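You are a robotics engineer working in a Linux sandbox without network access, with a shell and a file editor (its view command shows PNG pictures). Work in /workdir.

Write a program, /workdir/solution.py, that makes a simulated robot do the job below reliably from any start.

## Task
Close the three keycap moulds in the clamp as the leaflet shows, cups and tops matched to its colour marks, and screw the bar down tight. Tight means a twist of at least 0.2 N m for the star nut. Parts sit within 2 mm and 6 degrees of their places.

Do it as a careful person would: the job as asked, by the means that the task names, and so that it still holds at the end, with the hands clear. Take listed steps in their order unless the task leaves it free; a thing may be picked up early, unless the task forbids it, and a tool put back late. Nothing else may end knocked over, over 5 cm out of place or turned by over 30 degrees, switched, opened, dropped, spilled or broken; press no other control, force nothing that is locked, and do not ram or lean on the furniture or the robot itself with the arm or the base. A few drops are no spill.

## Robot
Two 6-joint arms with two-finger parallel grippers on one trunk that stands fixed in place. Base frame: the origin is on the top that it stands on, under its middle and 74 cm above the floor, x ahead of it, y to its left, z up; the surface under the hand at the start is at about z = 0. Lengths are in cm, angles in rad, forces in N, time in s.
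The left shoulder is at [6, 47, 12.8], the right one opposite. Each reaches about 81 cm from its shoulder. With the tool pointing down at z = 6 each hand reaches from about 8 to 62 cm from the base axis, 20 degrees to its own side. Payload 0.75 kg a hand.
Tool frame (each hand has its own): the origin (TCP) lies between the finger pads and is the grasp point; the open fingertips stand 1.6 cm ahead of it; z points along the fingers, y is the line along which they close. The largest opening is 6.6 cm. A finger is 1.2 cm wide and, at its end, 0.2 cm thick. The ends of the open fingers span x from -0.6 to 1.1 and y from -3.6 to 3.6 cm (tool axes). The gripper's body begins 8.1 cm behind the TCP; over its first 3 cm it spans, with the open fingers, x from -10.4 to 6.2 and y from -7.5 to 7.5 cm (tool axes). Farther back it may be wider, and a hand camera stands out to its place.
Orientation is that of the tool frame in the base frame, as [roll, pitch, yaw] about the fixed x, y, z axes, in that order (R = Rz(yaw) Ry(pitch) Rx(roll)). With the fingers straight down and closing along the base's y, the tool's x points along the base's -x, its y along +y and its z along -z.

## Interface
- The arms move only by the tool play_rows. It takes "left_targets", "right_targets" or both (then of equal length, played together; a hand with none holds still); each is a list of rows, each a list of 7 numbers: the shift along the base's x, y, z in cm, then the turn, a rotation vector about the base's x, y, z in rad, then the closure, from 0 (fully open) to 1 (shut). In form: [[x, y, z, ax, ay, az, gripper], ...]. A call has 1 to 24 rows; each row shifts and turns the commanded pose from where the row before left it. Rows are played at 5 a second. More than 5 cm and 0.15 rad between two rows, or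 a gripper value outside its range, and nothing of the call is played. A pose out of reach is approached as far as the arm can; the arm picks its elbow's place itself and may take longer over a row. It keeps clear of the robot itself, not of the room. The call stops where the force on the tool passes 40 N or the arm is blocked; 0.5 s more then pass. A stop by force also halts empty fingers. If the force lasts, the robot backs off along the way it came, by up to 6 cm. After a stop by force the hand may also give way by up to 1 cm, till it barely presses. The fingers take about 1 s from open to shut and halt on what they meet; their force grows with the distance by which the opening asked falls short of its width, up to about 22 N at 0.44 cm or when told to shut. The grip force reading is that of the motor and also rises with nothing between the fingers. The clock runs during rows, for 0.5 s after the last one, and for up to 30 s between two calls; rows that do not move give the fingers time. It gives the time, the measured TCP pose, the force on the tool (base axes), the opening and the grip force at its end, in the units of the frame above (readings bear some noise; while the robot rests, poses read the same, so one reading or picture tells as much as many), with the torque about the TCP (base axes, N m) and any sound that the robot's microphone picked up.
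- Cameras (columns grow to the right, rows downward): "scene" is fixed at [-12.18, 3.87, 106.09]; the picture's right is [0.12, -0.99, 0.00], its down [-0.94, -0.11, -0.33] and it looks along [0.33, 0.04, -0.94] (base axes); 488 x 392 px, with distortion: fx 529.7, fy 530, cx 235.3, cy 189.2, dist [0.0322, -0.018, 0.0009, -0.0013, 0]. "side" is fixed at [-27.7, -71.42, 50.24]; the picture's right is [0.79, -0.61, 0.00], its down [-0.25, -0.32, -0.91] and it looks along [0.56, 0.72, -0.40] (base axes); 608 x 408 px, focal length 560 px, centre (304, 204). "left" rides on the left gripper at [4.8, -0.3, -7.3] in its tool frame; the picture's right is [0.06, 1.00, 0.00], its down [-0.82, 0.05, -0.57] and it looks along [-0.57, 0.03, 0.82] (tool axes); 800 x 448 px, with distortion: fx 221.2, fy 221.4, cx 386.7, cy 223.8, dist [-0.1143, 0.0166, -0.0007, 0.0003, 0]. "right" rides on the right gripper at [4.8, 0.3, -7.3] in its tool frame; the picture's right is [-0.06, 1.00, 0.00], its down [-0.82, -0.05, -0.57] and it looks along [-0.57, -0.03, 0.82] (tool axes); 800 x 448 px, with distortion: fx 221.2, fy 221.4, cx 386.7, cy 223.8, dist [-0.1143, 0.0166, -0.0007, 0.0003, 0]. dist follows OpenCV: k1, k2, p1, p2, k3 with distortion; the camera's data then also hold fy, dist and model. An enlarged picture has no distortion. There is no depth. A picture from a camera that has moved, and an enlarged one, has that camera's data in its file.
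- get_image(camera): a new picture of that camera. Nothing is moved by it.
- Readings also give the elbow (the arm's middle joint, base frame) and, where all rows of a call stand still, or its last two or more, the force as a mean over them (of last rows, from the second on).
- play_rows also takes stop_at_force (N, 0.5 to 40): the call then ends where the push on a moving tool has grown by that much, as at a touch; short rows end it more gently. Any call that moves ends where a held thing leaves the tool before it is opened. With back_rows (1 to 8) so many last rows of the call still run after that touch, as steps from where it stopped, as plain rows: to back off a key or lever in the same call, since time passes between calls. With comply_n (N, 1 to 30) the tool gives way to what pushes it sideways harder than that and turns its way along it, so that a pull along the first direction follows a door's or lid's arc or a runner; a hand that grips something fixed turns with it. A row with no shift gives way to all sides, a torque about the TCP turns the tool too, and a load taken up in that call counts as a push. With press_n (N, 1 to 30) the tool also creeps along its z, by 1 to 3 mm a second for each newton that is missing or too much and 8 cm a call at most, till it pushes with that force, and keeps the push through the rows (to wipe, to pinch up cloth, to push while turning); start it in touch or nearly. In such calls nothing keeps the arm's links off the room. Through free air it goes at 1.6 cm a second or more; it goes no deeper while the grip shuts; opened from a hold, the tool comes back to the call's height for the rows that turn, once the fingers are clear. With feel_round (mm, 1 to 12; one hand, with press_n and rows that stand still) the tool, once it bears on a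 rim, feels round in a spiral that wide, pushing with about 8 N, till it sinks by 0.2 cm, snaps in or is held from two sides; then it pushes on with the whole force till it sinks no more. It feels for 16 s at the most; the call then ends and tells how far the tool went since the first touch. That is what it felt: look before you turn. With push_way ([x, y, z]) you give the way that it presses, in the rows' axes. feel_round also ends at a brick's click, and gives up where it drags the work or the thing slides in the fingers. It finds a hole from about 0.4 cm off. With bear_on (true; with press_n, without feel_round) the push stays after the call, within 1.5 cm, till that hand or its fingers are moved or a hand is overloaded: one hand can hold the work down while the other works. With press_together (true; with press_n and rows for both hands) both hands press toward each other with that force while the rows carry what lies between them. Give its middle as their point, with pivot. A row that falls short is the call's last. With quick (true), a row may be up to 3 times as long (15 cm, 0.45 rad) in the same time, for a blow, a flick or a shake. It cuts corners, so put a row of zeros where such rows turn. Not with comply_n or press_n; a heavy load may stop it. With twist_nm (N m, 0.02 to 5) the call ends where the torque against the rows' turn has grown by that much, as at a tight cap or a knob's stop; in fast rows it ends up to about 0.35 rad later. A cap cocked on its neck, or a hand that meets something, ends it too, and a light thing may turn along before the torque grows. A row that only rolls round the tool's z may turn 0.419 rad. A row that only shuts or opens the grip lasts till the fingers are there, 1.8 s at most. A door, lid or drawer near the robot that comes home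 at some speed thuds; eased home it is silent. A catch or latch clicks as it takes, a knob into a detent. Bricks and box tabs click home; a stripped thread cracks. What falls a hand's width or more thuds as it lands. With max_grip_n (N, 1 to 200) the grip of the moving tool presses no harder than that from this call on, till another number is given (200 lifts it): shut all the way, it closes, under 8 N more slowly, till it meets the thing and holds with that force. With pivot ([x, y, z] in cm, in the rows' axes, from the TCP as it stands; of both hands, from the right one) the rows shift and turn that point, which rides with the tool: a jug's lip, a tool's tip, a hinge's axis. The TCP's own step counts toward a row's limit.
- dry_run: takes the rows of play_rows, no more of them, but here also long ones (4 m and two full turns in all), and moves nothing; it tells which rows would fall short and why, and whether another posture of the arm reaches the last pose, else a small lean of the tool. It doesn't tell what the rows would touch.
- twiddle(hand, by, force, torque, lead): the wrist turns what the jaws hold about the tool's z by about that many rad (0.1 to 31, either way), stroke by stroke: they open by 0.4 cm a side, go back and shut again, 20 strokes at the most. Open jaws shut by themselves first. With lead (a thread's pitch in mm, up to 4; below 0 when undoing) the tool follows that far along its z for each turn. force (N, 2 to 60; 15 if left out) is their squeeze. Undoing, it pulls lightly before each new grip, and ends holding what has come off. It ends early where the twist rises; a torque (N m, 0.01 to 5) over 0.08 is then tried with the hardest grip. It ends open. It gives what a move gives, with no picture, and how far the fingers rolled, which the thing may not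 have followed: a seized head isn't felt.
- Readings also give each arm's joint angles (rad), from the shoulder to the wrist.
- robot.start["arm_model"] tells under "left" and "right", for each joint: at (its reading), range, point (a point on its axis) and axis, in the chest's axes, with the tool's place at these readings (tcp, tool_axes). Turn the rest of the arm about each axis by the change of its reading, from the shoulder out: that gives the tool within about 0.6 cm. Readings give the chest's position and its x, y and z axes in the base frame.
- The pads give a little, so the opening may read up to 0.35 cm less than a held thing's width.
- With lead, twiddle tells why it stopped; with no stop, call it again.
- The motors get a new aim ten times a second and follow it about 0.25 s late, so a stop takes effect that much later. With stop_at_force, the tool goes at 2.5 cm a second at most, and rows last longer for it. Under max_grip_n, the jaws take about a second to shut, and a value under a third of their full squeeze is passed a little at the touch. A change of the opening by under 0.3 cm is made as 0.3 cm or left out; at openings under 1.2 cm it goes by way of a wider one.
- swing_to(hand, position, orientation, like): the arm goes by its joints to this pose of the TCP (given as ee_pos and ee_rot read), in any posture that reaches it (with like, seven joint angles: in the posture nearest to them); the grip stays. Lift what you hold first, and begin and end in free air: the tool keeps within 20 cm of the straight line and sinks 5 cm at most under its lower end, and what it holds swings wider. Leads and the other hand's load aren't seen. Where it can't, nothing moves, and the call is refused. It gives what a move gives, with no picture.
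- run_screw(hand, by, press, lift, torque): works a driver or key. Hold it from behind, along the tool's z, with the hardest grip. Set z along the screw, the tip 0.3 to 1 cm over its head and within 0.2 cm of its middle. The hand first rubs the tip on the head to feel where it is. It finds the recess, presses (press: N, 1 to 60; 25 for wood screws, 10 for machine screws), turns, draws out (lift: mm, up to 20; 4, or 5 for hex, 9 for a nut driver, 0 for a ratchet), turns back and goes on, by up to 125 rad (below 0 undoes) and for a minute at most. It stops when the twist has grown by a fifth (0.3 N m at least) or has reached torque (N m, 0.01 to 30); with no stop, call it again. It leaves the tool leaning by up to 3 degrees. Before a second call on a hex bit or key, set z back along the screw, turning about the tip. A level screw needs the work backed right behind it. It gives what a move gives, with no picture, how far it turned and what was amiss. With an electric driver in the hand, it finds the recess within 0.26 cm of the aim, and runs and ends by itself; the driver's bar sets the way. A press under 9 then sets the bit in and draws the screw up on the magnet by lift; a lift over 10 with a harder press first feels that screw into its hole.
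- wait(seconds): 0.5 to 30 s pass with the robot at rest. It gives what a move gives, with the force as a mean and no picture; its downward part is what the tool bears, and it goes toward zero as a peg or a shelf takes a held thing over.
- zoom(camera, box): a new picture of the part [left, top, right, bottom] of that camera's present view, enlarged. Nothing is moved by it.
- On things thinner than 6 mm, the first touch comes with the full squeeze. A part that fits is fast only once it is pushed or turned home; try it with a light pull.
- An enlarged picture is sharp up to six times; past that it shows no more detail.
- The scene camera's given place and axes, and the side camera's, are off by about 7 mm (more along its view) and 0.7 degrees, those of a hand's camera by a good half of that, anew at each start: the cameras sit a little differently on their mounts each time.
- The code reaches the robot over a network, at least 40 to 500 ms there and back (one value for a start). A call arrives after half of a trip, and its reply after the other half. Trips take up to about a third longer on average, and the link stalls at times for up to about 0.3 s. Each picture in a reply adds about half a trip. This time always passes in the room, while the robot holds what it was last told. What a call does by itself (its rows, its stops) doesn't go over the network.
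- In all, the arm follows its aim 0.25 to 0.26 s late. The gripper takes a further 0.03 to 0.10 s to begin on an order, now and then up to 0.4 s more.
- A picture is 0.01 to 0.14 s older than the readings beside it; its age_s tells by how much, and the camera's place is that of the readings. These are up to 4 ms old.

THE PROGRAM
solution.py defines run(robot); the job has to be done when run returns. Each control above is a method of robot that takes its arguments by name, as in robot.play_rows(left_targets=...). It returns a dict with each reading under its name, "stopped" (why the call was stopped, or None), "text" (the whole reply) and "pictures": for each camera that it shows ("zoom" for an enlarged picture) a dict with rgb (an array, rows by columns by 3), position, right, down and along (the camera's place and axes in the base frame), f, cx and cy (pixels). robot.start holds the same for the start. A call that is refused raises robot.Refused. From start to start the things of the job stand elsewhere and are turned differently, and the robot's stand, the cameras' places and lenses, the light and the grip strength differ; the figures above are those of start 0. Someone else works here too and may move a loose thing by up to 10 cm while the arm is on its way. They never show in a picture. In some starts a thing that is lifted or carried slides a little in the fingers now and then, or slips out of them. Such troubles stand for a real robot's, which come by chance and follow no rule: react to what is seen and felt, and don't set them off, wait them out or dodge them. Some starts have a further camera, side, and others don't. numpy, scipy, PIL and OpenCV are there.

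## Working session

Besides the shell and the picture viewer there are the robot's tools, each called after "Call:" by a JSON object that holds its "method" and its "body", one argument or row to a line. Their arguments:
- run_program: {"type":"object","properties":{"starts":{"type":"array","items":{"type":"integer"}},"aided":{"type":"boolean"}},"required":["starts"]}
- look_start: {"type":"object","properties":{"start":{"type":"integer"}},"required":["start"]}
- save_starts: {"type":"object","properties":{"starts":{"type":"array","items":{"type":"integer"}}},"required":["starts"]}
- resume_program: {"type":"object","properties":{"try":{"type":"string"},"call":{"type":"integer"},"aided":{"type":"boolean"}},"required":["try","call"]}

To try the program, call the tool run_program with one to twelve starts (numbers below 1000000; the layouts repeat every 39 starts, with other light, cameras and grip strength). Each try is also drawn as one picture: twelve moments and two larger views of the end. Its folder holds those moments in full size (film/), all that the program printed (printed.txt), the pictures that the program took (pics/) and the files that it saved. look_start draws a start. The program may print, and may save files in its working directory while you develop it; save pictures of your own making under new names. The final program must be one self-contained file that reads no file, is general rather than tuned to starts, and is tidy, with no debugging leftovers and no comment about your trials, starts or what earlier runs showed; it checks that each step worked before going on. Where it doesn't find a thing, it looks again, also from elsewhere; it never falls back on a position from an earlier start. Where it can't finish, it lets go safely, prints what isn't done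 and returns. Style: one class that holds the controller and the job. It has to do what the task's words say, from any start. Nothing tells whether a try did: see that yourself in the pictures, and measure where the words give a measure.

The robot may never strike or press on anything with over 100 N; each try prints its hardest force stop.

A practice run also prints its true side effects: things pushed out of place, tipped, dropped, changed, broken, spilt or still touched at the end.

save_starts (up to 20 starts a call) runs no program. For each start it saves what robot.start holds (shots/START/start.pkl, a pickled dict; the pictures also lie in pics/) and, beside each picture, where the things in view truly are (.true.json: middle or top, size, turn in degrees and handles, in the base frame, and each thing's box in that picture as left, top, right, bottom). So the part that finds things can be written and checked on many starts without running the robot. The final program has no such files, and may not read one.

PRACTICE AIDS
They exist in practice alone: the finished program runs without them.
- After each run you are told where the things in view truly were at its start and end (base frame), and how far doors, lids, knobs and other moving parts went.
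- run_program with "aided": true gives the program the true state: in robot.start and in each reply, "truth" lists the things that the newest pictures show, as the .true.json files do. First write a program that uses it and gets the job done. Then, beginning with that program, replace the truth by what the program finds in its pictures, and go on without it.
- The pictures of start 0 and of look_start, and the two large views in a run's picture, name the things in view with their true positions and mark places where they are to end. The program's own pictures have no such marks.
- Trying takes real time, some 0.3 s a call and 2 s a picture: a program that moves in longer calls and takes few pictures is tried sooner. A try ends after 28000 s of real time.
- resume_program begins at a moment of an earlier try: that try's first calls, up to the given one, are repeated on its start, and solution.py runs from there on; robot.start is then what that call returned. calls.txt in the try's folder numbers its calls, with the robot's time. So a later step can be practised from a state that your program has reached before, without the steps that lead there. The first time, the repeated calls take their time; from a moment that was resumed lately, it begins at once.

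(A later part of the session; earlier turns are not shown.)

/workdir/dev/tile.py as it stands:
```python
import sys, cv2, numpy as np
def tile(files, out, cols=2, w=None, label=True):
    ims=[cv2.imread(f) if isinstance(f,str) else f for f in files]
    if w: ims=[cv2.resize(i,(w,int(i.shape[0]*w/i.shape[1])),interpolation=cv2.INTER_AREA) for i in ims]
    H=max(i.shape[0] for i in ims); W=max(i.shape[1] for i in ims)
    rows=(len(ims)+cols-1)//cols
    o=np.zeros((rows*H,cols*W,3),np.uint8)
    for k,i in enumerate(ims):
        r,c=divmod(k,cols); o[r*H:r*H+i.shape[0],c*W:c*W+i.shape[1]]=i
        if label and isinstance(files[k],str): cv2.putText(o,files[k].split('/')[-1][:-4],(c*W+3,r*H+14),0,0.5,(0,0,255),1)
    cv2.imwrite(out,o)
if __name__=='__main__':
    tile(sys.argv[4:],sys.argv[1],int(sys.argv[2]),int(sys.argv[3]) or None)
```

View /tmp/a.png

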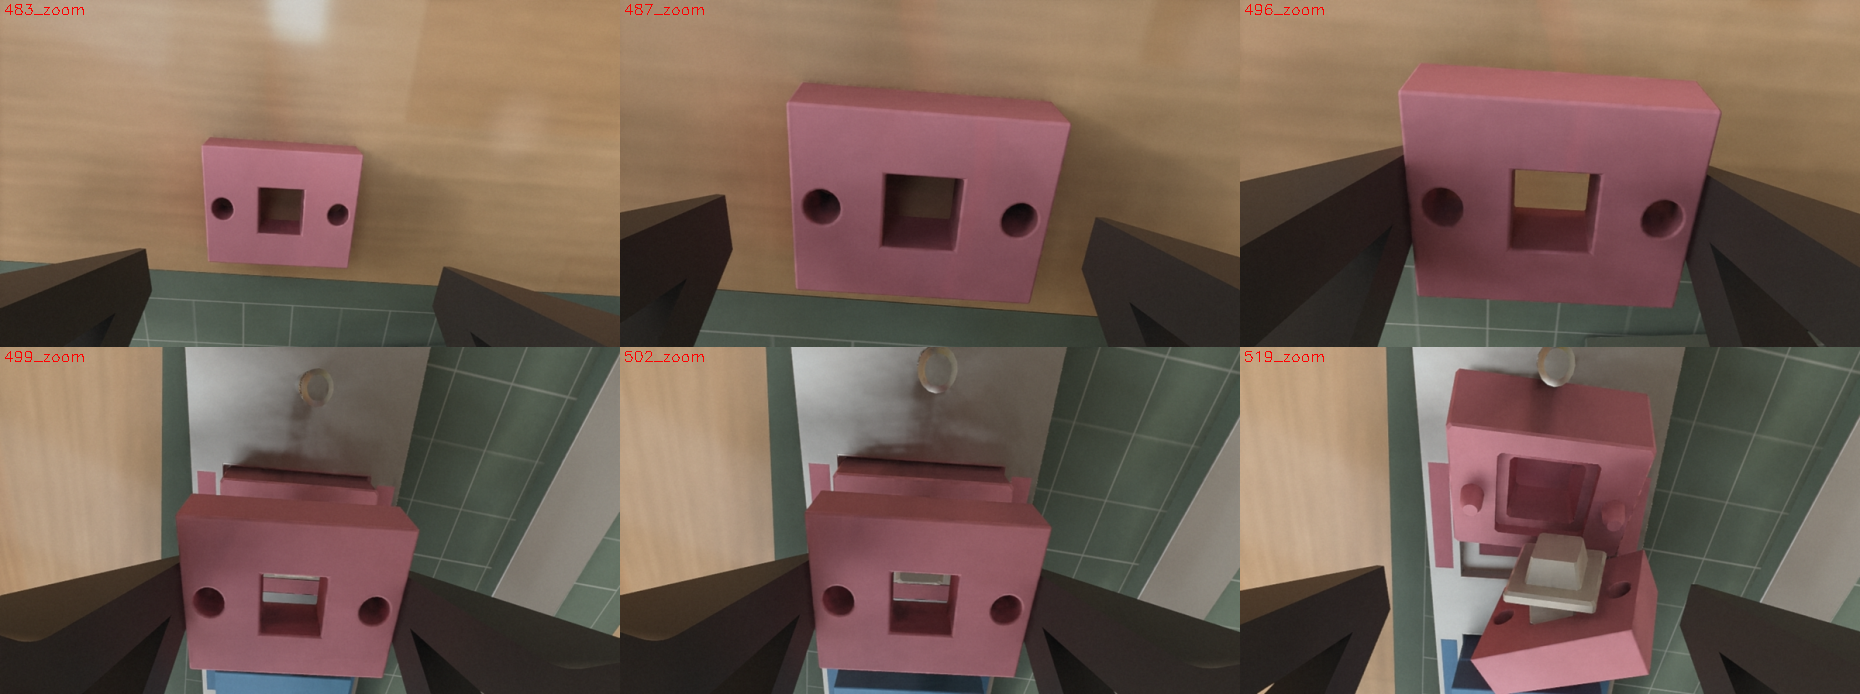

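```bash
cd /workdir; cat src/e_control.py; cat > /tmp/probe.py <<'EOF'
def run(robot):
    r = robot.start
    print(r['text'][:1500])
    robot.zoom(camera='right', box=[230, 60, 560, 330])
    robot.zoom(camera='scene', box=[170, 100, 300, 210])
EOF
cp /tmp/probe.py solution.py
```

```text
# ---------------------------------------------------------------- the controller and the job

FRICTION = np.array([0.0042, 0.0125, 0.0046, 0.0012, 0.002, 0.005])
WRIST_FRICTION = 0.1
TIGHT = 0.2
NUT_DOWN = 5.73
TROUBLES = (LookupError, RuntimeError)
TABLE = (0, 56, -52, 52)
LEANS = (0, 0.2, -0.2, 0.35, -0.35, 0.5, -0.5, 0.7, -0.7, -0.85)
PEEKS = {'bar': ((0, 3, 0), (0, -3, 0), (0, 5, -5)), 'nut': ((-2.3, 0, 0), (0, 0, -4))}

# How far a pose is trusted before a picture is taken: its spread along and about the thing's own axes.
LEVEL = (1.0, 1.0, 0.5, 0.03, 0.03, 0.2)
NEAR = (0.4, 0.4, 0.3, 0.012, 0.012, 0.03)
KNOWN = (0.15, 0.15, 0.15, 0.007, 0.007, 0.007)
LOOSE = (0.5, 0.5, 0.5, 0.1, 0.1, 0.1)
IN_PLACE = (0.1, 0.1, 0.02, 0.003, 0.003, 0.03)
ON_STUD = (0.3, 0.3, 0.3, 0.02, 0.02, 0.5)
BAR_IN_HAND = (0.3, 0.1, 0.2, 0.005, 0.05, 0.02)


class MouldCloser:
    def __init__(self, robot):
        self.robot = robot
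        self.reading = robot.start
        self.arms = [self.arm_from(robot.start, 'left'), self.arm_from(robot.start, 'right')]
        self.scene = robot.start['pictures']['scene']
        self.scene_shift = np.zeros(3)
        self.leaflet = None
        self.blanks = {name: [] for name in SORTS}
        self.clamp = self.thing('clamp')
        self.cups = [self.thing('cup', self.clamp, x) for x in POCKETS]
        self.cores = [self.thing('core', cup) for cup in self.cups]
        self.tops = [self.thing('top', cup) for cup in self.cups]
        self.bar = self.thing('bar', self.clamp)
        self.nuts = [self.thing('nut', self.clamp, x) for x in STUDS]
        self.parts = [*self.cups, *self.cores, *self.tops, self.bar, *self.nuts]

    @staticmethod
    def thing(name, bearer=None, x=0.0):
        return Record(sort=SORTS[name], bearer=bearer, x=x, place=None, tint=np.zeros(2),
                      lost=True, seated=False, home=False, tight=False)

    def arm_from(self, start, name):
        model, picture = start['arm_model'][name], start['pictures'][name]
        arm = Record(name=name, model=model, lens=picture, error=np.zeros(6), rest=np.zeros(6), lag=np.zeros(6),
                     shoulder=np.add(start['chest position'], model['point'][1]), axis=DOWN[:3, 2],
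                     closure=0.0, free=np.inf, load=None, hold=None, sure=True, plan=None, missed=[])
        arm.given_mount = arm.mount = inverse(self.read(arm)) @ camera_of(picture)
        return arm

    # ------------------------------------------------------------ moving

    def read(self, arm):
        angles = self.reading[f'{arm.name}_ee_rot']
        return pose(self.reading[f'{arm.name}_ee_pos'], Rotation.from_euler('xyz', angles).as_matrix())

    def gap(self, arm):
        return self.reading[f'{arm.name}_finger_gap']

    def push_on(self, arm):
        return self.reading[f'{arm.name}_wrist_force'][2]

    def borne(self, arm):
        """Whether something pushes the hand up, clearly more than on its last way down through the air."""
        return self.push_on(arm) > arm.free + 7

    def arm_axes(self, arm):
        return np.kron(np.eye(2), turn((0, 0, heading(arm.shoulder, self.read(arm)[:3, 3]))))

    def tool(self, arm, read=None):
        """Where the tool truly is: the reading, with the error that the hand's camera has shown."""
        return advanced(self.read(arm) if read is None else read, self.arm_axes(arm) @ arm.error)

    def effects(self, arm):
        return joint_effects(arm.model, self.reading[f'{arm.name}_joint angles'])

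    def play(self, arm, steps, **options):
        """Plays the steps of one hand. Tells why it was stopped, if it was."""
        rows = []
        for step in steps:
            wanted = arm.rest + step
            row = np.r_[wanted[:3].round(2), wanted[3:].round(3)]
            arm.rest, arm.axis = wanted - row, turn(row[3:]) @ arm.axis
            rows.append([*map(float, row), arm.closure])
        for first in range(0, len(rows), 24):
            self.reading = self.robot.play_rows(**{f'{arm.name}_targets': rows[first:first + 24]}, **options)
            if self.reading['stopped']:
                self.note('stopped', self.reading['stopped'], self.gap(arm), self.force(arm))
                arm.lag = np.zeros(6)
                break
        if arm.load and not self.holds(arm):
            raise RuntimeError(f'the {arm.load.sort.name} is not in the {arm.name} hand')
        return self.reading['stopped']

    def command_anew(self, arm):
        """Gives the hand its pose outright, a little higher, so that the axis of its command is known."""
        here = self.read(arm)
        position = here[:3, 3] + (*0.5 * unit(arm.shoulder[:2] - here[:2, 3]), 1.5)
        self.reading = self.robot.swing_to(hand=arm.name, position=position.tolist(),
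                                           orientation=Rotation.from_matrix(here[:3, :3]).as_euler('xyz').tolist(),
                                           like=list(self.reading[f'{arm.name}_joint angles']))
        arm.axis, arm.rest, arm.lag = here[:3, 2], np.zeros(6), np.zeros(6)

    def nudge(self, arm, error, pace=1.5):
        """Moves the tool by a short step, and each joint that takes part through its friction first."""
        effects, before = self.effects(arm), self.read(arm)
        change = np.linalg.solve(effects, error)
        driven, edge = abs(change) > 0.0006, np.sign(change) * FRICTION
        slack = effects @ np.where(driven, edge - arm.lag, 0)
        count = int(max(length(error[:3]) / pace, length(error[3:]) / 0.08)) + 1
        stopped = self.play(arm, [error / count + slack * (row == 0) for row in range(count)] + [np.zeros(6)])
        if not stopped:
            arm.lag += np.linalg.solve(effects, error + slack - difference(self.read(arm), before))
            arm.lag += driven * min(0.4 + 0.4 * length(error[:3]), 1) * (edge - arm.lag)
        return stopped

    def relax(self, arm):
        """Takes the strain out of the joints, so that the hand stays where it is when it lets go."""
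        self.play(arm, [-self.effects(arm) @ arm.lag, np.zeros(6)])
        arm.lag = np.zeros(6)

    def steer(self, arm, goal, side=0.1, height=0.15, angle=0.012, tries=6):
        """Brings the tool to a pose nearby. Tells whether it got within the given distances."""
        for attempt in range(tries + 1):
            error = difference(goal, self.tool(arm))
            good = length(error[:2]) < side, abs(error[2]) < height, length(error[3:]) < angle
            if all(good) or attempt == tries or self.borne(arm):
                return all(good)
            if good[1]:
                error[2] = 0
            if good[2]:
                effects = self.effects(arm)[:, :3]
                error = effects @ np.linalg.solve(effects[:3], error[:3])
            self.unhindered(arm, self.nudge(arm, error))

    @staticmethod
    def unhindered(arm, stopped):
        if stopped:
            raise RuntimeError(f'the {arm.name} hand was stopped on its way: {stopped}')

    def set_gap(self, arm, gap, **options):
        arm.closure = float(np.clip(1 - gap / WIDEST, 0, 1))
        self.play(arm, [np.zeros(6)] * 2, **options)

    def follow(self, arm, poses):
        arm.free = np.inf
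        steps = [difference(b, a) for a, b in zip([self.tool(arm)] + poses, poses)]
        stopped = self.play(arm, steps)
        to_joints = np.linalg.pinv(self.effects(arm))
        for step in [] if stopped else steps:
            arm.lag = np.clip(arm.lag + to_joints @ step, -FRICTION, FRICTION)
        return stopped

    # ------------------------------------------------------------ keeping clear

    def obstacles(self, without=()):
        """Points on all that the hands must not meet."""
        points = [post((0, 0), 5.2, (1, 3)), post((0, 0), 3.5, range(5, 40, 2))]
        for arm in self.arms:
            points += [post(arm.shoulder, radius, range(1, 17, 3)) for radius in (7, 10.5)]
        if self.leaflet is not None:
            face = [on_leaflet(x, up) for x in np.arange(21, -46, -1.5) for up in np.arange(0, 30.1, 1.5)]
            back = [(21, 19.3 - y * 0.43, z) for x, y, z in face if x == 21]
            points.append(carry(self.leaflet, face + back))
        for thing in self.lying(without):
            points.append(carry(thing.place, thing.sort.form.edges[::2, :3]))
            if thing is self.clamp:
                points.append(carry(thing.place, [(x, 0, z) for x in STUDS for z in np.arange(1.2, 7, 0.4)]))
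        return np.vstack(points)

    def lying(self, without=()):
        left_out = [*without, *(arm.load for arm in self.arms)]
        return [thing for thing in [self.clamp, *self.parts]
                if not thing.lost and not any(thing is other for other in left_out)]

    @staticmethod
    def room(arm, tool, solids, points):
        """The least distances from the points: of the given solids (tool frame), and of the hand's body and forearm."""
        local = carry(inverse(tool), points)
        near = local[np.linalg.norm(local, axis=1) < 27]
        upper = carry(inverse(forearm(arm.shoulder, tool)), points[points[:, 2] > 17])
        bulk = [distance_to(planes, near).min(initial=9) for planes in HAND_BODY]
        return (min(distance_to(planes, near).min(initial=9) for planes in solids),
                min(*bulk, distance_to(FOREARM[0], upper).min(initial=9), carry(tool, HAND_CORNERS)[:, 2].min()))

    def carried(self, arm):
        solids = finger_solids(self.gap(arm))
        return solids + placed(self.held_form(arm).solids, arm.hold) if arm.load else solids

    def route(self, arm, goal):
        """The poses of the best way to the goal: up, across, if need be by way of the open table, and down."""
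        start, points, solids = self.tool(arm), self.obstacles(), self.carried(arm)
        middle = (start[:3, 3] + goal[:3, 3]) / 2
        detours = [[], [(19, np.clip(middle[1], -28, 28))], [(28, np.clip(middle[1], -35, 35))]]
        options = []
        for height, detour in product((0, 8, 11, 14, 20, 28), detours):
            ends = [raised(each, max(0, height - each[2, 3])) for each in (start, goal)]
            stops = [pose((x, y, max(end[2, 3] for end in ends)), end[:3, :3]) for x, y in detour for end in ends]
            legs = [start, ends[0], *stops, ends[1], goal]
            poses = [each for a, b in zip(legs, legs[1:]) if length(difference(b, a)) > 1e-3
                     for each in sweep_between(arm.shoulder, a, b)]
            options.append((len(poses) * 0.02 + height * 0.03 * bool(arm.load), poses))
        best = Record(cost=np.inf, poses=[goal])
        for cost, poses in sorted(options, key=lambda option: option[0]):
            worst = 0.0
            for each in poses[:-1]:
                if cost + worst >= best.cost:
                    break
                rising = length(each[:2, 3] - start[:2, 3]) < 0.01
                room = min(*self.room(arm, each, solids, points), np.inf if rising else each[2, 3] - 4)
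                worst = max(worst, 2 * (2.5 - room), 5 * (stretch(arm.shoulder, each) - 59),
                            16 - length(each[:2, 3] - arm.shoulder[:2]))
            if cost + worst < best.cost:
                best = Record(cost=cost + worst, poses=poses)
        return best.poses

    def travel(self, arm, goal):
        self.unhindered(arm, self.follow(arm, self.route(arm, goal)))
        self.steer(arm, goal, 0.4, 0.4, 0.03, tries=2)

    @staticmethod
    def parking(arm):
        return upright(22, arm.shoulder[1] * 1.19, 25) @ DOWN

    def park(self, arm):
        if length(difference(self.parking(arm), self.tool(arm))[:3]) > 4:
            self.travel(arm, self.parking(arm))

    def make_way(self, arm):
        self.park(self.arms[arm is self.arms[0]])

    def rise(self, arm, height):
        self.nudge(arm, np.r_[0, 0, height, 0, 0, 0])
        arm.free = np.inf

    # ------------------------------------------------------------ looking

    def look(self, arm, points=None):
        """An enlarged picture of the hand's camera that shows these points, or all that it sees."""
        lens = arm.lens
        size = np.array(lens['rgb'].shape[1::-1], float)
        low, high = np.zeros(2), size
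        if points is not None:
            local = carry(inverse(self.tool(arm) @ arm.mount), points)
            ray = local[:, :2] / np.maximum(local[:, 2:], 0.45 * np.linalg.norm(local, axis=1, keepdims=True))
            square = (ray ** 2).sum(axis=1, keepdims=True)
            pixels = lens['f'] * ray * (1 + lens['dist'][0] * square + lens['dist'][1] * square ** 2)
            pixels = np.clip(pixels + [lens['cx'], lens['cy']], 0, size)
            half = size * np.clip((np.ptp(pixels, axis=0) / size).max(), 1 / 5, 1) / 2
            middle = np.clip((pixels.min(axis=0) + pixels.max(axis=0)) / 2, half, size - half)
            low, high = middle - half, middle + half
        view = view_of(self.robot.zoom(camera=arm.name, box=[*map(float, low), *map(float, high)])['pictures']['zoom'])
        view.read = view.camera @ inverse(arm.given_mount)
        view.camera = self.tool(arm, view.read) @ arm.mount
        return view

    def screen(self, arm, view, thing, within=()):
        """Tells the view what may hide the thing: the fingers, what they hold and the other things."""
        tool = self.tool(arm, view.read)
        view.camera = tool @ arm.mount
        view.solids = placed(finger_solids(self.gap(arm)), tool, 0.08)
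        if arm.load and arm.load is not thing:
            view.solids += placed(self.held_form(arm).solids, tool @ arm.hold, 0.08)
        for other in self.lying([thing, thing.bearer, self.clamp, *within]):
            if length(other.place[:3, 3] - tool[:3, 3]) < 18 + other.sort.radius:
                view.solids += placed(other.sort.form.solids, other.place, 0.04)
        if thing.bearer is not None and thing is not arm.load:
            for bearer in (thing.bearer, self.clamp):
                view.solids += placed(bearer.sort.form.solids, bearer.place, -0.05)
        return view

    @staticmethod
    def surroundings(thing, margin, place=None):
        """The corners of a box round a thing."""
        edges = thing.sort.form.edges[:, :3]
        corners = list(product(*zip(edges.min(axis=0) - [margin, margin, 0], edges.max(axis=0) + [margin, margin, 0])))
        return carry(thing.place if place is None else place, corners)

    def calibrate(self, arm):
        """Finds where the hand's camera truly sits, from how it sees the fingers; if need be against other ground."""
        for angle in (0, 1.2, -2.4, -0.8):
            self.spin(arm, angle, 0.4)
            self.play(arm, [np.zeros(6)] * 2)
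            view = view_of(self.robot.zoom(camera=arm.name, box=[250, 130, 550, 298])['pictures']['zoom'])
            view.camera = arm.given_mount = inverse(self.read(arm)) @ view.camera
            offsets = product(sorted(np.arange(-1.6, 1.7, 0.2), key=abs), (0, -0.7, 0.7), (0, -0.7, 0.7))
            places = [pose(view.camera[:3, :3] @ (x, y, z)) for z, x, y in offsets]
            fingers = search(view, finger_outline(self.gap(arm)), places, 0.45, (0.6, 0.6, 0.6, 0.007, 0.007, 0.007))
            self.note('calibrated', fingers.quality)
            if fingers.quality > 0.7:
                arm.mount = inverse(fingers.place) @ arm.given_mount
                return
        raise LookupError(f'the {arm.name} camera does not show the fingers')
```

Call:
{"method": "resume_program", "body": {
  "try": "065_start135",
  "call": 466
}}

```text
start 135: the program ran to its end; ended at 679 s after 2 calls; force stops 0; side effects: cast top pink is still touched; picture: runs/066_start135/film.png
truly, at the start (base frame, cm): mould clamp middle [22.5, 7.1, 3.5], turned -84.0 degrees; mould cup middle [15.9, 28.1, 1.4], turned 155.0 degrees; mould cup middle [23.8, 25.0, 1.4], turned -104.0 degrees; mould cup middle [4.5, 26.3, 1.4], turned -38.0 degrees; stem core middle [17.3, 41.0, 1.2], turned 171.0 degrees; stem core middle [14.4, 9.0, 1.2], turned 11.0 degrees; stem core middle [30.2, 27.5, 1.2], turned -153.0 degrees; mould top middle [7.5, 13.4, 0.8], turned 108.0 degrees; mould top middle [36.9, -11.9, 0.8], turned 7.0 degrees; mould top middle [11.8, -8.7, 0.8], turned -61.0 degrees; pressure bar middle [31.9, 9.5, 0.5], turned -91.0 degrees; star nut middle [26.9, 32.3, 0.7], turned -98.0 degrees; star nut middle [37.3, 0.0, 0.7], turned 103.0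 degrees; mould leaflet middle [47.6, 26.5, 13.3], turned -87.0 degrees; pad keycap middle [29.4, 55.1, 0.6], turned -88.0 degrees; volume knob middle [34.2, 55.1, 0.8], turned -90.0 degrees
truly, at the end (base frame, cm): mould clamp middle [22.5, 7.1, 3.5], turned -84.0 degrees; mould cup middle [22.5, 7.2, 2.2], turned 96.0 degrees; mould cup middle [23.2, 1.1, 2.2], turned -84.0 degrees; mould cup middle [22.0, 13.1, 2.1], turned -84.0 degrees; stem core middle [22.0, 13.1, 2.9], turned 96.0 degrees; stem core middle [23.2, 1.2, 3.1], turned 6.0 degrees; stem core middle [22.5, 7.2, 3.1], turned -174.0 degrees; mould top middle [23.2, 1.1, 3.8], turned 96.0 degrees; mould top middle [22.0, 13.1, 3.6], turned -84.0 degrees; mould top middle [22.5, 7.1, 3.8], turned -84.0 degrees; pressure bar middle [31.9, 9.5, 0.5], turned -91.0 degrees; star nut middle [26.9, 32.3, 0.7], turned -98.0 degrees; star nut middle [37.3, 0.0, 0.7], turned 103.0 degrees; mould leaflet middle [47.6, 26.5, 13.3], turned -87.0 degrees; pad switch middle [19.8, 55.1, 0.8], turned -94.0 degrees; pad keycap middle [29.4, 55.1, 0.6], turned -88.0 degrees
time: 678.2
left_ee_pos: [22.04, 12.5, 4.43]
left_ee_rot: [3.087, 0.012, 1.555]
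left_wrist_force: [2.3, -1.7, 4.6]
left_ft_torque: [0.14, 0.18, -0.09]
left_finger_gap: 4.73
left_finger_force: 33.4
left_joint angles: [1.159, 0.216, 0.0, 1.934, -0.054, 0.958, -0.396]
left_elbow: [10.89, 35.69, 40.79]
right_ee_pos: [22.09, -55.97, 24.8]
right_ee_rot: [3.135, 0.017, -3.11]
right_wrist_force: [0.7, 0.6, 1.7]
right_ft_torque: [0.07, 0.05, -0.05]
right_finger_gap: 4.45
right_finger_force: 0.1
right_joint angles: [-0.525, -0.583, 0.0, 2.032, 0.016, 1.684, -0.557]
right_elbow: [-3.99, -41.2, 41.11]
left joints allow a turn about the tool's z of: [2.618, -3.316]
chest position: [0.0, 0.01, 12.8]
chest axes: [[1.0, 0.0, 0.0], [0.0, 1.0, 0.0], [0.0, 0.0, 1.0]]
```

```bash
cd /workdir; cp final_v2.py solution.py
```

```text
(no output)
```

```bash
cd /workdir; cat > solution.py <<'EOF'
def run(robot):
    robot.zoom(camera='left', box=[230, 100, 560, 285])
    r = robot.play_rows(left_targets=[[0,0,0,0,0,0,1-5.6/6.6]]*2)
    print(r['text'][:400])
    robot.zoom(camera='left', box=[230, 100, 560, 285])
EOF
```

```text
(no output)
```

Call:
{"method": "resume_program", "body": {
  "try": "065_start135",
  "call": 466
}}

```text
start 135: the program ran to its end; ended at 681 s after 3 calls; force stops 0; side effects: none; picture: runs/067_start135/film.png
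truly, at the start (base frame, cm): mould clamp middle [22.5, 7.1, 3.5], turned -84.0 degrees; mould cup middle [15.9, 28.1, 1.4], turned 155.0 degrees; mould cup middle [23.8, 25.0, 1.4], turned -104.0 degrees; mould cup middle [4.5, 26.3, 1.4], turned -38.0 degrees; stem core middle [17.3, 41.0, 1.2], turned 171.0 degrees; stem core middle [14.4, 9.0, 1.2], turned 11.0 degrees; stem core middle [30.2, 27.5, 1.2], turned -153.0 degrees; mould top middle [7.5, 13.4, 0.8], turned 108.0 degrees; mould top middle [36.9, -11.9, 0.8], turned 7.0 degrees; mould top middle [11.8, -8.7, 0.8], turned -61.0 degrees; pressure bar middle [31.9, 9.5, 0.5], turned -91.0 degrees; star nut middle [26.9, 32.3, 0.7], turned -98.0 degrees; star nut middle [37.3, 0.0, 0.7], turned 103.0 degrees; mould leaflet middle [47.6, 26.5, 13.3], turned -87.0 degrees; pad keycap middle [29.4, 55.1, 0.6], turned -88.0 degrees; volume knob middle [34.2, 55.1, 0.8], turned -90.0 degrees
truly, at the end (base frame, cm): mould clamp middle [22.5, 7.1, 3.5], turned -84.0 degrees; mould cup middle [22.5, 7.2, 2.2], turned 96.0 degrees; mould cup middle [23.2, 1.1, 2.2], turned -84.0 degrees; mould cup middle [22.0, 13.1, 2.2], turned -84.0 degrees; stem core middle [22.0, 13.1, 3.1], turned 96.0 degrees; stem core middle [23.2, 1.2, 3.1], turned 6.0 degrees; stem core middle [22.5, 7.2, 3.1], turned -174.0 degrees; mould top middle [23.2, 1.1, 3.8], turned 96.0 degrees; mould top middle [22.0, 13.1, 3.8], turned -84.0 degrees; mould top middle [22.5, 7.1, 3.8], turned -84.0 degrees; pressure bar middle [31.9, 9.5, 0.5], turned -91.0 degrees; star nut middle [26.9, 32.3, 0.7], turned -98.0 degrees; star nut middle [37.3, 0.0, 0.7], turned 103.0 degrees; mould leaflet middle [47.6, 26.5, 13.3], turned -87.0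 degrees; pad keycap middle [29.4, 55.1, 0.6], turned -88.0 degrees; volume knob middle [34.2, 55.1, 0.8], turned -90.0 degrees
time: 680.1
left_ee_pos: [22.03, 12.54, 4.38]
left_ee_rot: [3.087, 0.012, 1.557]
left_wrist_force: [0.7, 0.0, 2.3]
left_mean force: [0.97, -0.32, 2.75]
left_ft_torque: [0.05, 0.08, -0.06]
left_finger_gap: 5.63
left_finger_force: 0.0
left_joint angles: [1.159, 0.218, 0.0, 1.936, -0.056, 0.956, -0.396]
left_elbow: [10.89, 35.69, 40.79]
right_ee_pos: [22.09, -55.97, 24.8]
right_ee_rot: [3.135, 0.017,
```

```bash
cd /workdir; cp final_v2.py solution.py
```

```text
(no output)
```

```bash
cd /workdir; ls runs/067_start135/pics; python3 dev/tile.py /tmp/a.png 2 800 $(ls runs/067_start135/pics/*zoom.png | tail -2); cat > solution.py <<'EOF'
def run(robot):
    print(robot.start['text'][:400])
    robot.zoom(camera='left', box=[230, 100, 560, 285])
EOF
```

```text
516_zoom.json
516_zoom.png
518_zoom.json
518_zoom.png
```

View /tmp/a.png

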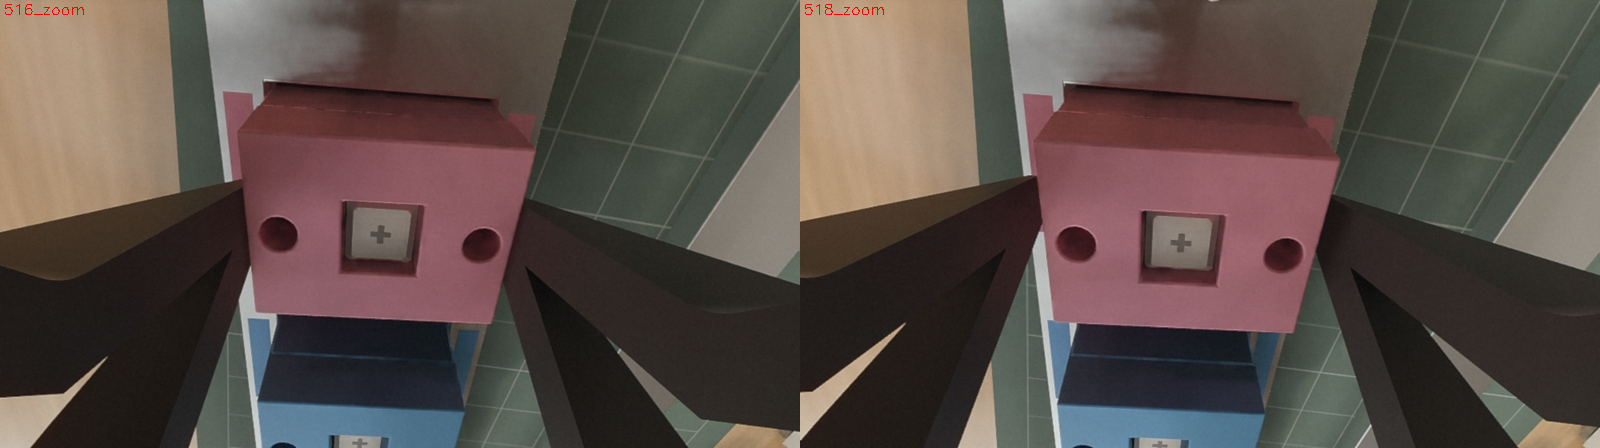

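Call:
{"method": "resume_program", "body": {
  "try": "065_start135",
  "call": 468
}}

```text
start 135: the program ran to its end; ended at 682 s after 1 calls; force stops 0; side effects: cast top pink is still touched; picture: runs/068_start135/film.png
truly, at the start (base frame, cm): mould clamp middle [22.5, 7.1, 3.5], turned -84.0 degrees; mould cup middle [15.9, 28.1, 1.4], turned 155.0 degrees; mould cup middle [23.8, 25.0, 1.4], turned -104.0 degrees; mould cup middle [4.5, 26.3, 1.4], turned -38.0 degrees; stem core middle [17.3, 41.0, 1.2], turned 171.0 degrees; stem core middle [14.4, 9.0, 1.2], turned 11.0 degrees; stem core middle [30.2, 27.5, 1.2], turned -153.0 degrees; mould top middle [7.5, 13.4, 0.8], turned 108.0 degrees; mould top middle [36.9, -11.9, 0.8], turned 7.0 degrees; mould top middle [11.8, -8.7, 0.8], turned -61.0 degrees; pressure bar middle [31.9, 9.5, 0.5], turned -91.0 degrees; star nut middle [26.9, 32.3, 0.7], turned -98.0 degrees; star nut middle [37.3, 0.0, 0.7], turned 103.0 degrees; mould leaflet middle [47.6, 26.5, 13.3], turned -87.0 degrees; pad keycap middle [29.4, 55.1, 0.6], turned -88.0 degrees; volume knob middle [34.2, 55.1, 0.8], turned -90.0 degrees
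truly, at the end (base frame, cm): mould clamp middle [22.5, 7.1, 3.5], turned -84.0 degrees; mould cup middle [22.5, 7.1, 2.2], turned 96.0 degrees; mould cup middle [23.2, 1.1, 2.2], turned -84.0 degrees; mould cup middle [21.8, 14.6, 2.9], turned -88.0 degrees; stem core middle [21.8, 12.5, 4.0], turned -163.0 degrees; stem core middle [23.2, 1.2, 3.1], turned 6.0 degrees; stem core middle [22.5, 7.2, 3.1], turned -174.0 degrees; mould top middle [23.2, 1.1, 3.8], turned 96.0 degrees; mould top middle [22.7, 11.4, 4.7], turned 11.0 degrees; mould top middle [22.5, 7.1, 3.8], turned -84.0 degrees; pressure bar middle [31.9, 9.5, 0.5], turned -91.0 degrees; star nut middle [26.9, 32.3, 0.7], turned -98.0 degrees; star nut middle [37.3, 0.0, 0.7], turned 103.0 degrees; mould leaflet middle [47.6, 26.5, 13.3], turned -87.0 degrees; pad keycap middle [29.4, 55.1, 0.6], turned -88.0 degrees; volume knob middle [34.2, 55.1, 0.8], turned -90.0 degrees
time: 680.9
left_ee_pos: [22.18, 12.5, 4.5]
left_ee_rot: [3.082, 0.012, 1.553]
left_wrist_force: [3.0, -4.3, -0.8]
left_mean force: [1.59, -2.17, -0.48]
left_ft_torque: [0.06, -0.02, -0.09]
left_finger_gap: 5.63
left_finger_force: 0.1
left_joint angles: [1.157, 0.216, 0.0, 1.932, -0.061, 0.958, -0.396]
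left_elbow: [10.9, 35.81, 40.79]
right_ee_pos: [22.08, -55.98, 24.82]
right_ee_rot: [3.133, 0.01
```

```bash
cd /workdir; cp final_v2.py solution.py
```

```text
(no output)
```

```bash
cd /workdir; cat > solution.py <<'EOF'
def run(robot):
    print(robot.start['text'][:400])
    robot.zoom(camera='left', box=[230, 100, 560, 285])
EOF
```

```text
(no output)
```

Call:
{"method": "resume_program", "body": {
  "try": "065_start135",
  "call": 467
}}

```text
start 135: the program ran to its end; ended at 680 s after 1 calls; force stops 0; side effects: cast top pink is still touched; picture: runs/069_start135/film.png
truly, at the start (base frame, cm): mould clamp middle [22.5, 7.1, 3.5], turned -84.0 degrees; mould cup middle [15.9, 28.1, 1.4], turned 155.0 degrees; mould cup middle [23.8, 25.0, 1.4], turned -104.0 degrees; mould cup middle [4.5, 26.3, 1.4], turned -38.0 degrees; stem core middle [17.3, 41.0, 1.2], turned 171.0 degrees; stem core middle [14.4, 9.0, 1.2], turned 11.0 degrees; stem core middle [30.2, 27.5, 1.2], turned -153.0 degrees; mould top middle [7.5, 13.4, 0.8], turned 108.0 degrees; mould top middle [36.9, -11.9, 0.8], turned 7.0 degrees; mould top middle [11.8, -8.7, 0.8], turned -61.0 degrees; pressure bar middle [31.9, 9.5, 0.5], turned -91.0 degrees; star nut middle [26.9, 32.3, 0.7], turned -98.0 degrees; star nut middle [37.3, 0.0, 0.7], turned 103.0 degrees; mould leaflet middle [47.6, 26.5, 13.3], turned -87.0 degrees; pad keycap middle [29.4, 55.1, 0.6], turned -88.0 degrees; volume knob middle [34.2, 55.1, 0.8], turned -90.0 degrees
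truly, at the end (base frame, cm): mould clamp middle [22.5, 7.1, 3.5], turned -84.0 degrees; mould cup middle [22.5, 7.2, 2.2], turned 96.0 degrees; mould cup middle [23.2, 1.1, 2.2], turned -84.0 degrees; mould cup middle [22.0, 13.1, 2.1], turned -84.0 degrees; stem core middle [22.0, 13.1, 3.0], turned 96.0 degrees; stem core middle [23.2, 1.2, 3.1], turned 6.0 degrees; stem core middle [22.5, 7.2, 3.1], turned -174.0 degrees; mould top middle [23.2, 1.1, 3.8], turned 96.0 degrees; mould top middle [22.0, 13.1, 3.6], turned -84.0 degrees; mould top middle [22.5, 7.1, 3.8], turned -84.0 degrees; pressure bar middle [31.9, 9.5, 0.5], turned -91.0 degrees; star nut middle [26.9, 32.3, 0.7], turned -98.0 degrees; star nut middle [37.3, 0.0, 0.7], turned 103.0 degrees; mould leaflet middle [47.6, 26.5, 13.3], turned -87.0 degrees; pad keycap middle [29.4, 55.1, 0.6], turned -88.0 degrees; volume knob middle [34.2, 55.1, 0.8], turned -90.0 degrees
time: 679.4
left_ee_pos: [22.04, 12.53, 4.46]
left_ee_rot: [3.087, 0.011, 1.555]
left_wrist_force: [0.9, -0.5, -0.5]
left_ft_torque: [-0.07, -0.02, -0.08]
left_finger_gap: 4.73
left_finger_force: 33.4
left_joint angles: [1.159, 0.216, 0.0, 1.934, -0.056, 0.962, -0.396]
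left_elbow: [10.89, 35.79, 40.79]
right_ee_pos: [22.09, -55.97, 24.8]
right_ee_rot: [3.135, 0.017, -3.11]
right_wrist_force: [0.7,
```

```bash
cd /workdir; cp final_v2.py solution.py; python3 dev/tile.py /tmp/a.png 2 800 $(ls runs/069_start135/pics/*zoom.png | tail -1) $(ls runs/068_start135/pics/*zoom.png | tail -1)
```

```text
(no output)
```

View /tmp/a.png

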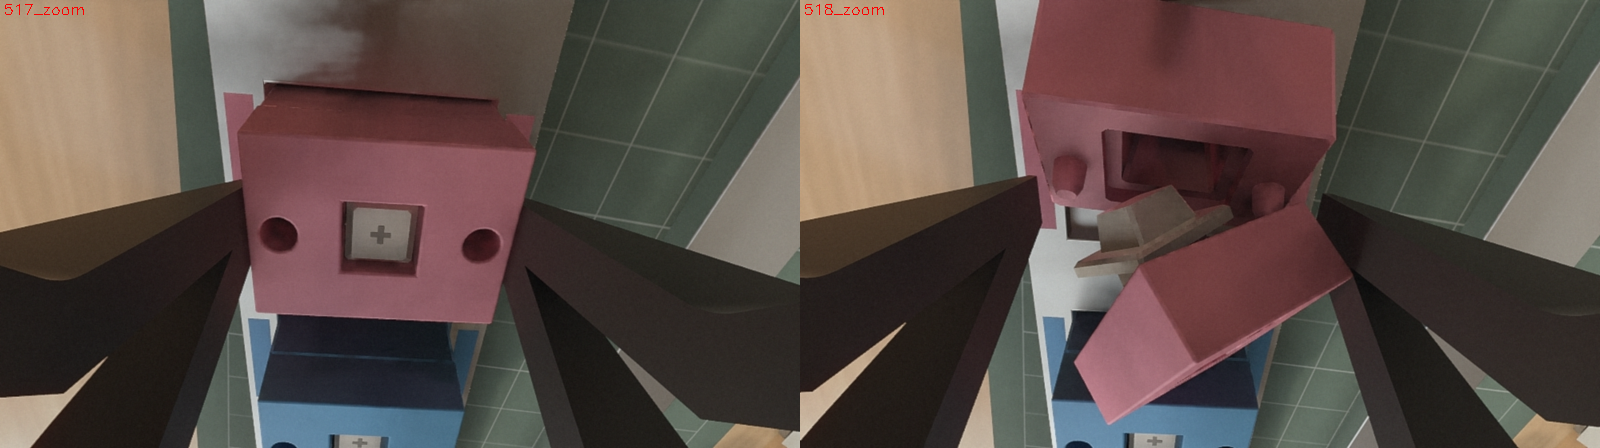

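```bash
cd /workdir; cat > solution.py <<'EOF'
import numpy as np
def run(robot):
    def state(tag):
        r = robot.zoom(camera='left', box=[230, 100, 560, 285])
        t = r.get('truth')
        if tag == 'start': print(str(t)[:700])
        items = t if isinstance(t, list) else [x for v in t.values() for x in (v if isinstance(v, list) else [])]
        print(tag, [(i.get('name', '')[-8:], i.get('middle')) for i in items if i.get('middle') and abs(i['middle'][1]-13.1) < 3 and abs(i['middle'][0]-22) < 4])
    state('start')
    r = robot.play_rows(left_targets=[[0,0,0,0,0,0,1-5.6/6.6]]*2)
    print(r['left_ee_pos'], r['left_wrist_force'], r['text'][-200:])
    state('opened')
EOF
```

```text
(no output)
```

Call:
{"method": "resume_program", "body": {
  "try": "065_start135",
  "call": 467,
  "aided": true
}}

```text
start 135: the program ran to its end; ended at 682 s after 3 calls; force stops 0; side effects: none; picture: runs/070_start135/film.png
truly, at the start (base frame, cm): mould clamp middle [22.5, 7.1, 3.5], turned -84.0 degrees; mould cup middle [15.9, 28.1, 1.4], turned 155.0 degrees; mould cup middle [23.8, 25.0, 1.4], turned -104.0 degrees; mould cup middle [4.5, 26.3, 1.4], turned -38.0 degrees; stem core middle [17.3, 41.0, 1.2], turned 171.0 degrees; stem core middle [14.4, 9.0, 1.2], turned 11.0 degrees; stem core middle [30.2, 27.5, 1.2], turned -153.0 degrees; mould top middle [7.5, 13.4, 0.8], turned 108.0 degrees; mould top middle [36.9, -11.9, 0.8], turned 7.0 degrees; mould top middle [11.8, -8.7, 0.8], turned -61.0 degrees; pressure bar middle [31.9, 9.5, 0.5], turned -91.0 degrees; star nut middle [26.9, 32.3, 0.7], turned -98.0 degrees; star nut middle [37.3, 0.0, 0.7], turned 103.0 degrees; mould leaflet middle [47.6, 26.5, 13.3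], turned -87.0 degrees; pad keycap middle [29.4, 55.1, 0.6], turned -88.0 degrees; volume knob middle [34.2, 55.1, 0.8], turned -90.0 degrees
truly, at the end (base frame, cm): mould clamp middle [22.5, 7.1, 3.5], turned -84.0 degrees; mould cup middle [22.5, 7.2, 2.2], turned 96.0 degrees; mould cup middle [23.2, 1.1, 2.2], turned -84.0 degrees; mould cup middle [22.0, 13.1, 2.2], turned -84.0 degrees; stem core middle [22.0, 13.1, 3.1], turned 96.0 degrees; stem core middle [23.2, 1.2, 3.1], turned 6.0 degrees; stem core middle [22.5, 7.2, 3.1], turned -174.0 degrees; mould top middle [23.2, 1.1, 3.8], turned 96.0 degrees; mould top middle [22.0, 13.1, 3.8], turned -84.0 degrees; mould top middle [22.5, 7.1, 3.8], turned -84.0 degrees; pressure bar middle [31.9, 9.5, 0.5], turned -91.0 degrees; star nut middle [26.9, 32.3, 0.7], turned -98.0 degrees; star nut middle [37.3, 0.0, 0.7], turned 103.0 degrees; mould leaflet middle [47.6, 26.5, 13.3], turned -87.0 degrees; pad keycap middle [29.4, 55.1, 0.6], turned -88.0 degrees; volume knob middle [34.2, 55.1, 0.8], turned -90.0 degrees
[{'name': 'mould clamp', 'centre': [22.5, 7.1, 3.5], 'size': [23.0, 7.0, 7.0], 'yaw': -84.0, 'tilt': 0, 'foot_top_z': [0.0, 7.0]}, {'name': 'mould cup', 'centre': [22.5, 7.2, 2.2], 'size': [3.6, 4.8, 2.8], 'yaw': 96.0, 'tilt': 0, 'foot_top_z': [0.8, 3.6]}, {'name': 'mould cup', 'centre': [23.2, 1.1, 2.2], 'size': [3.6, 4.8, 2.8], 'yaw': -84.0, 'tilt': 0, 'foot_top_z': [0.8, 3.6]}, {'name': 'mould cup', 'centre': [22.0, 13.1, 2.1], 'size': [3.6, 4.8, 2.8], 'yaw': -84.0, 'tilt': 0, 'foot_top_z': [0.7, 3.5]}, {'name': 'stem core', 'centre': [22.0, 13.1, 3.0], 'size': [2.4, 2.4, 2.3], 'yaw': 96.0, 'tilt': 1, 'foot_top_z': [1.8, 4.2]}, {'name': 'stem core', 'centre': [23.2, 1.2, 3.1], 'size':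 [2.
start []
[22.09, 12.49, 4.51] [1.9, -3.6, -0.4] 57]
right_elbow: [-3.99, -41.2, 41.11]
left joints allow a turn about the tool's z of: [2.618, -3.316]
chest position: [0.0, 0.01, 12.8]
chest axes: [[1.0, 0.0, 0.0], [0.0, 1.0, 0.0], [0.0, 0.0, 1.0]]
opened []
```

```bash
cd /workdir; cp final_v2.py solution.py; grep -h -B8 "SEATED top" runs/064_start12[012]/printed.txt | cut -c1-200 | head -60; cat dev/lg.sh
```

```text
#!/bin/bash
# lg.sh run [from-pattern] : compact log
sed -n "/${2:-.}/,\$p" /workdir/runs/$1/log.txt | sed -E 's/ +/ /g; s/ t=[0-9]+//; s/\[ /[/g; s/ \]/]/g; s/(#[0-9]+ sight .* n=[0-9]+ \[[^]]*\]).*/\1/' | grep -v checkpoint | cut -c1-${W:-170}
```

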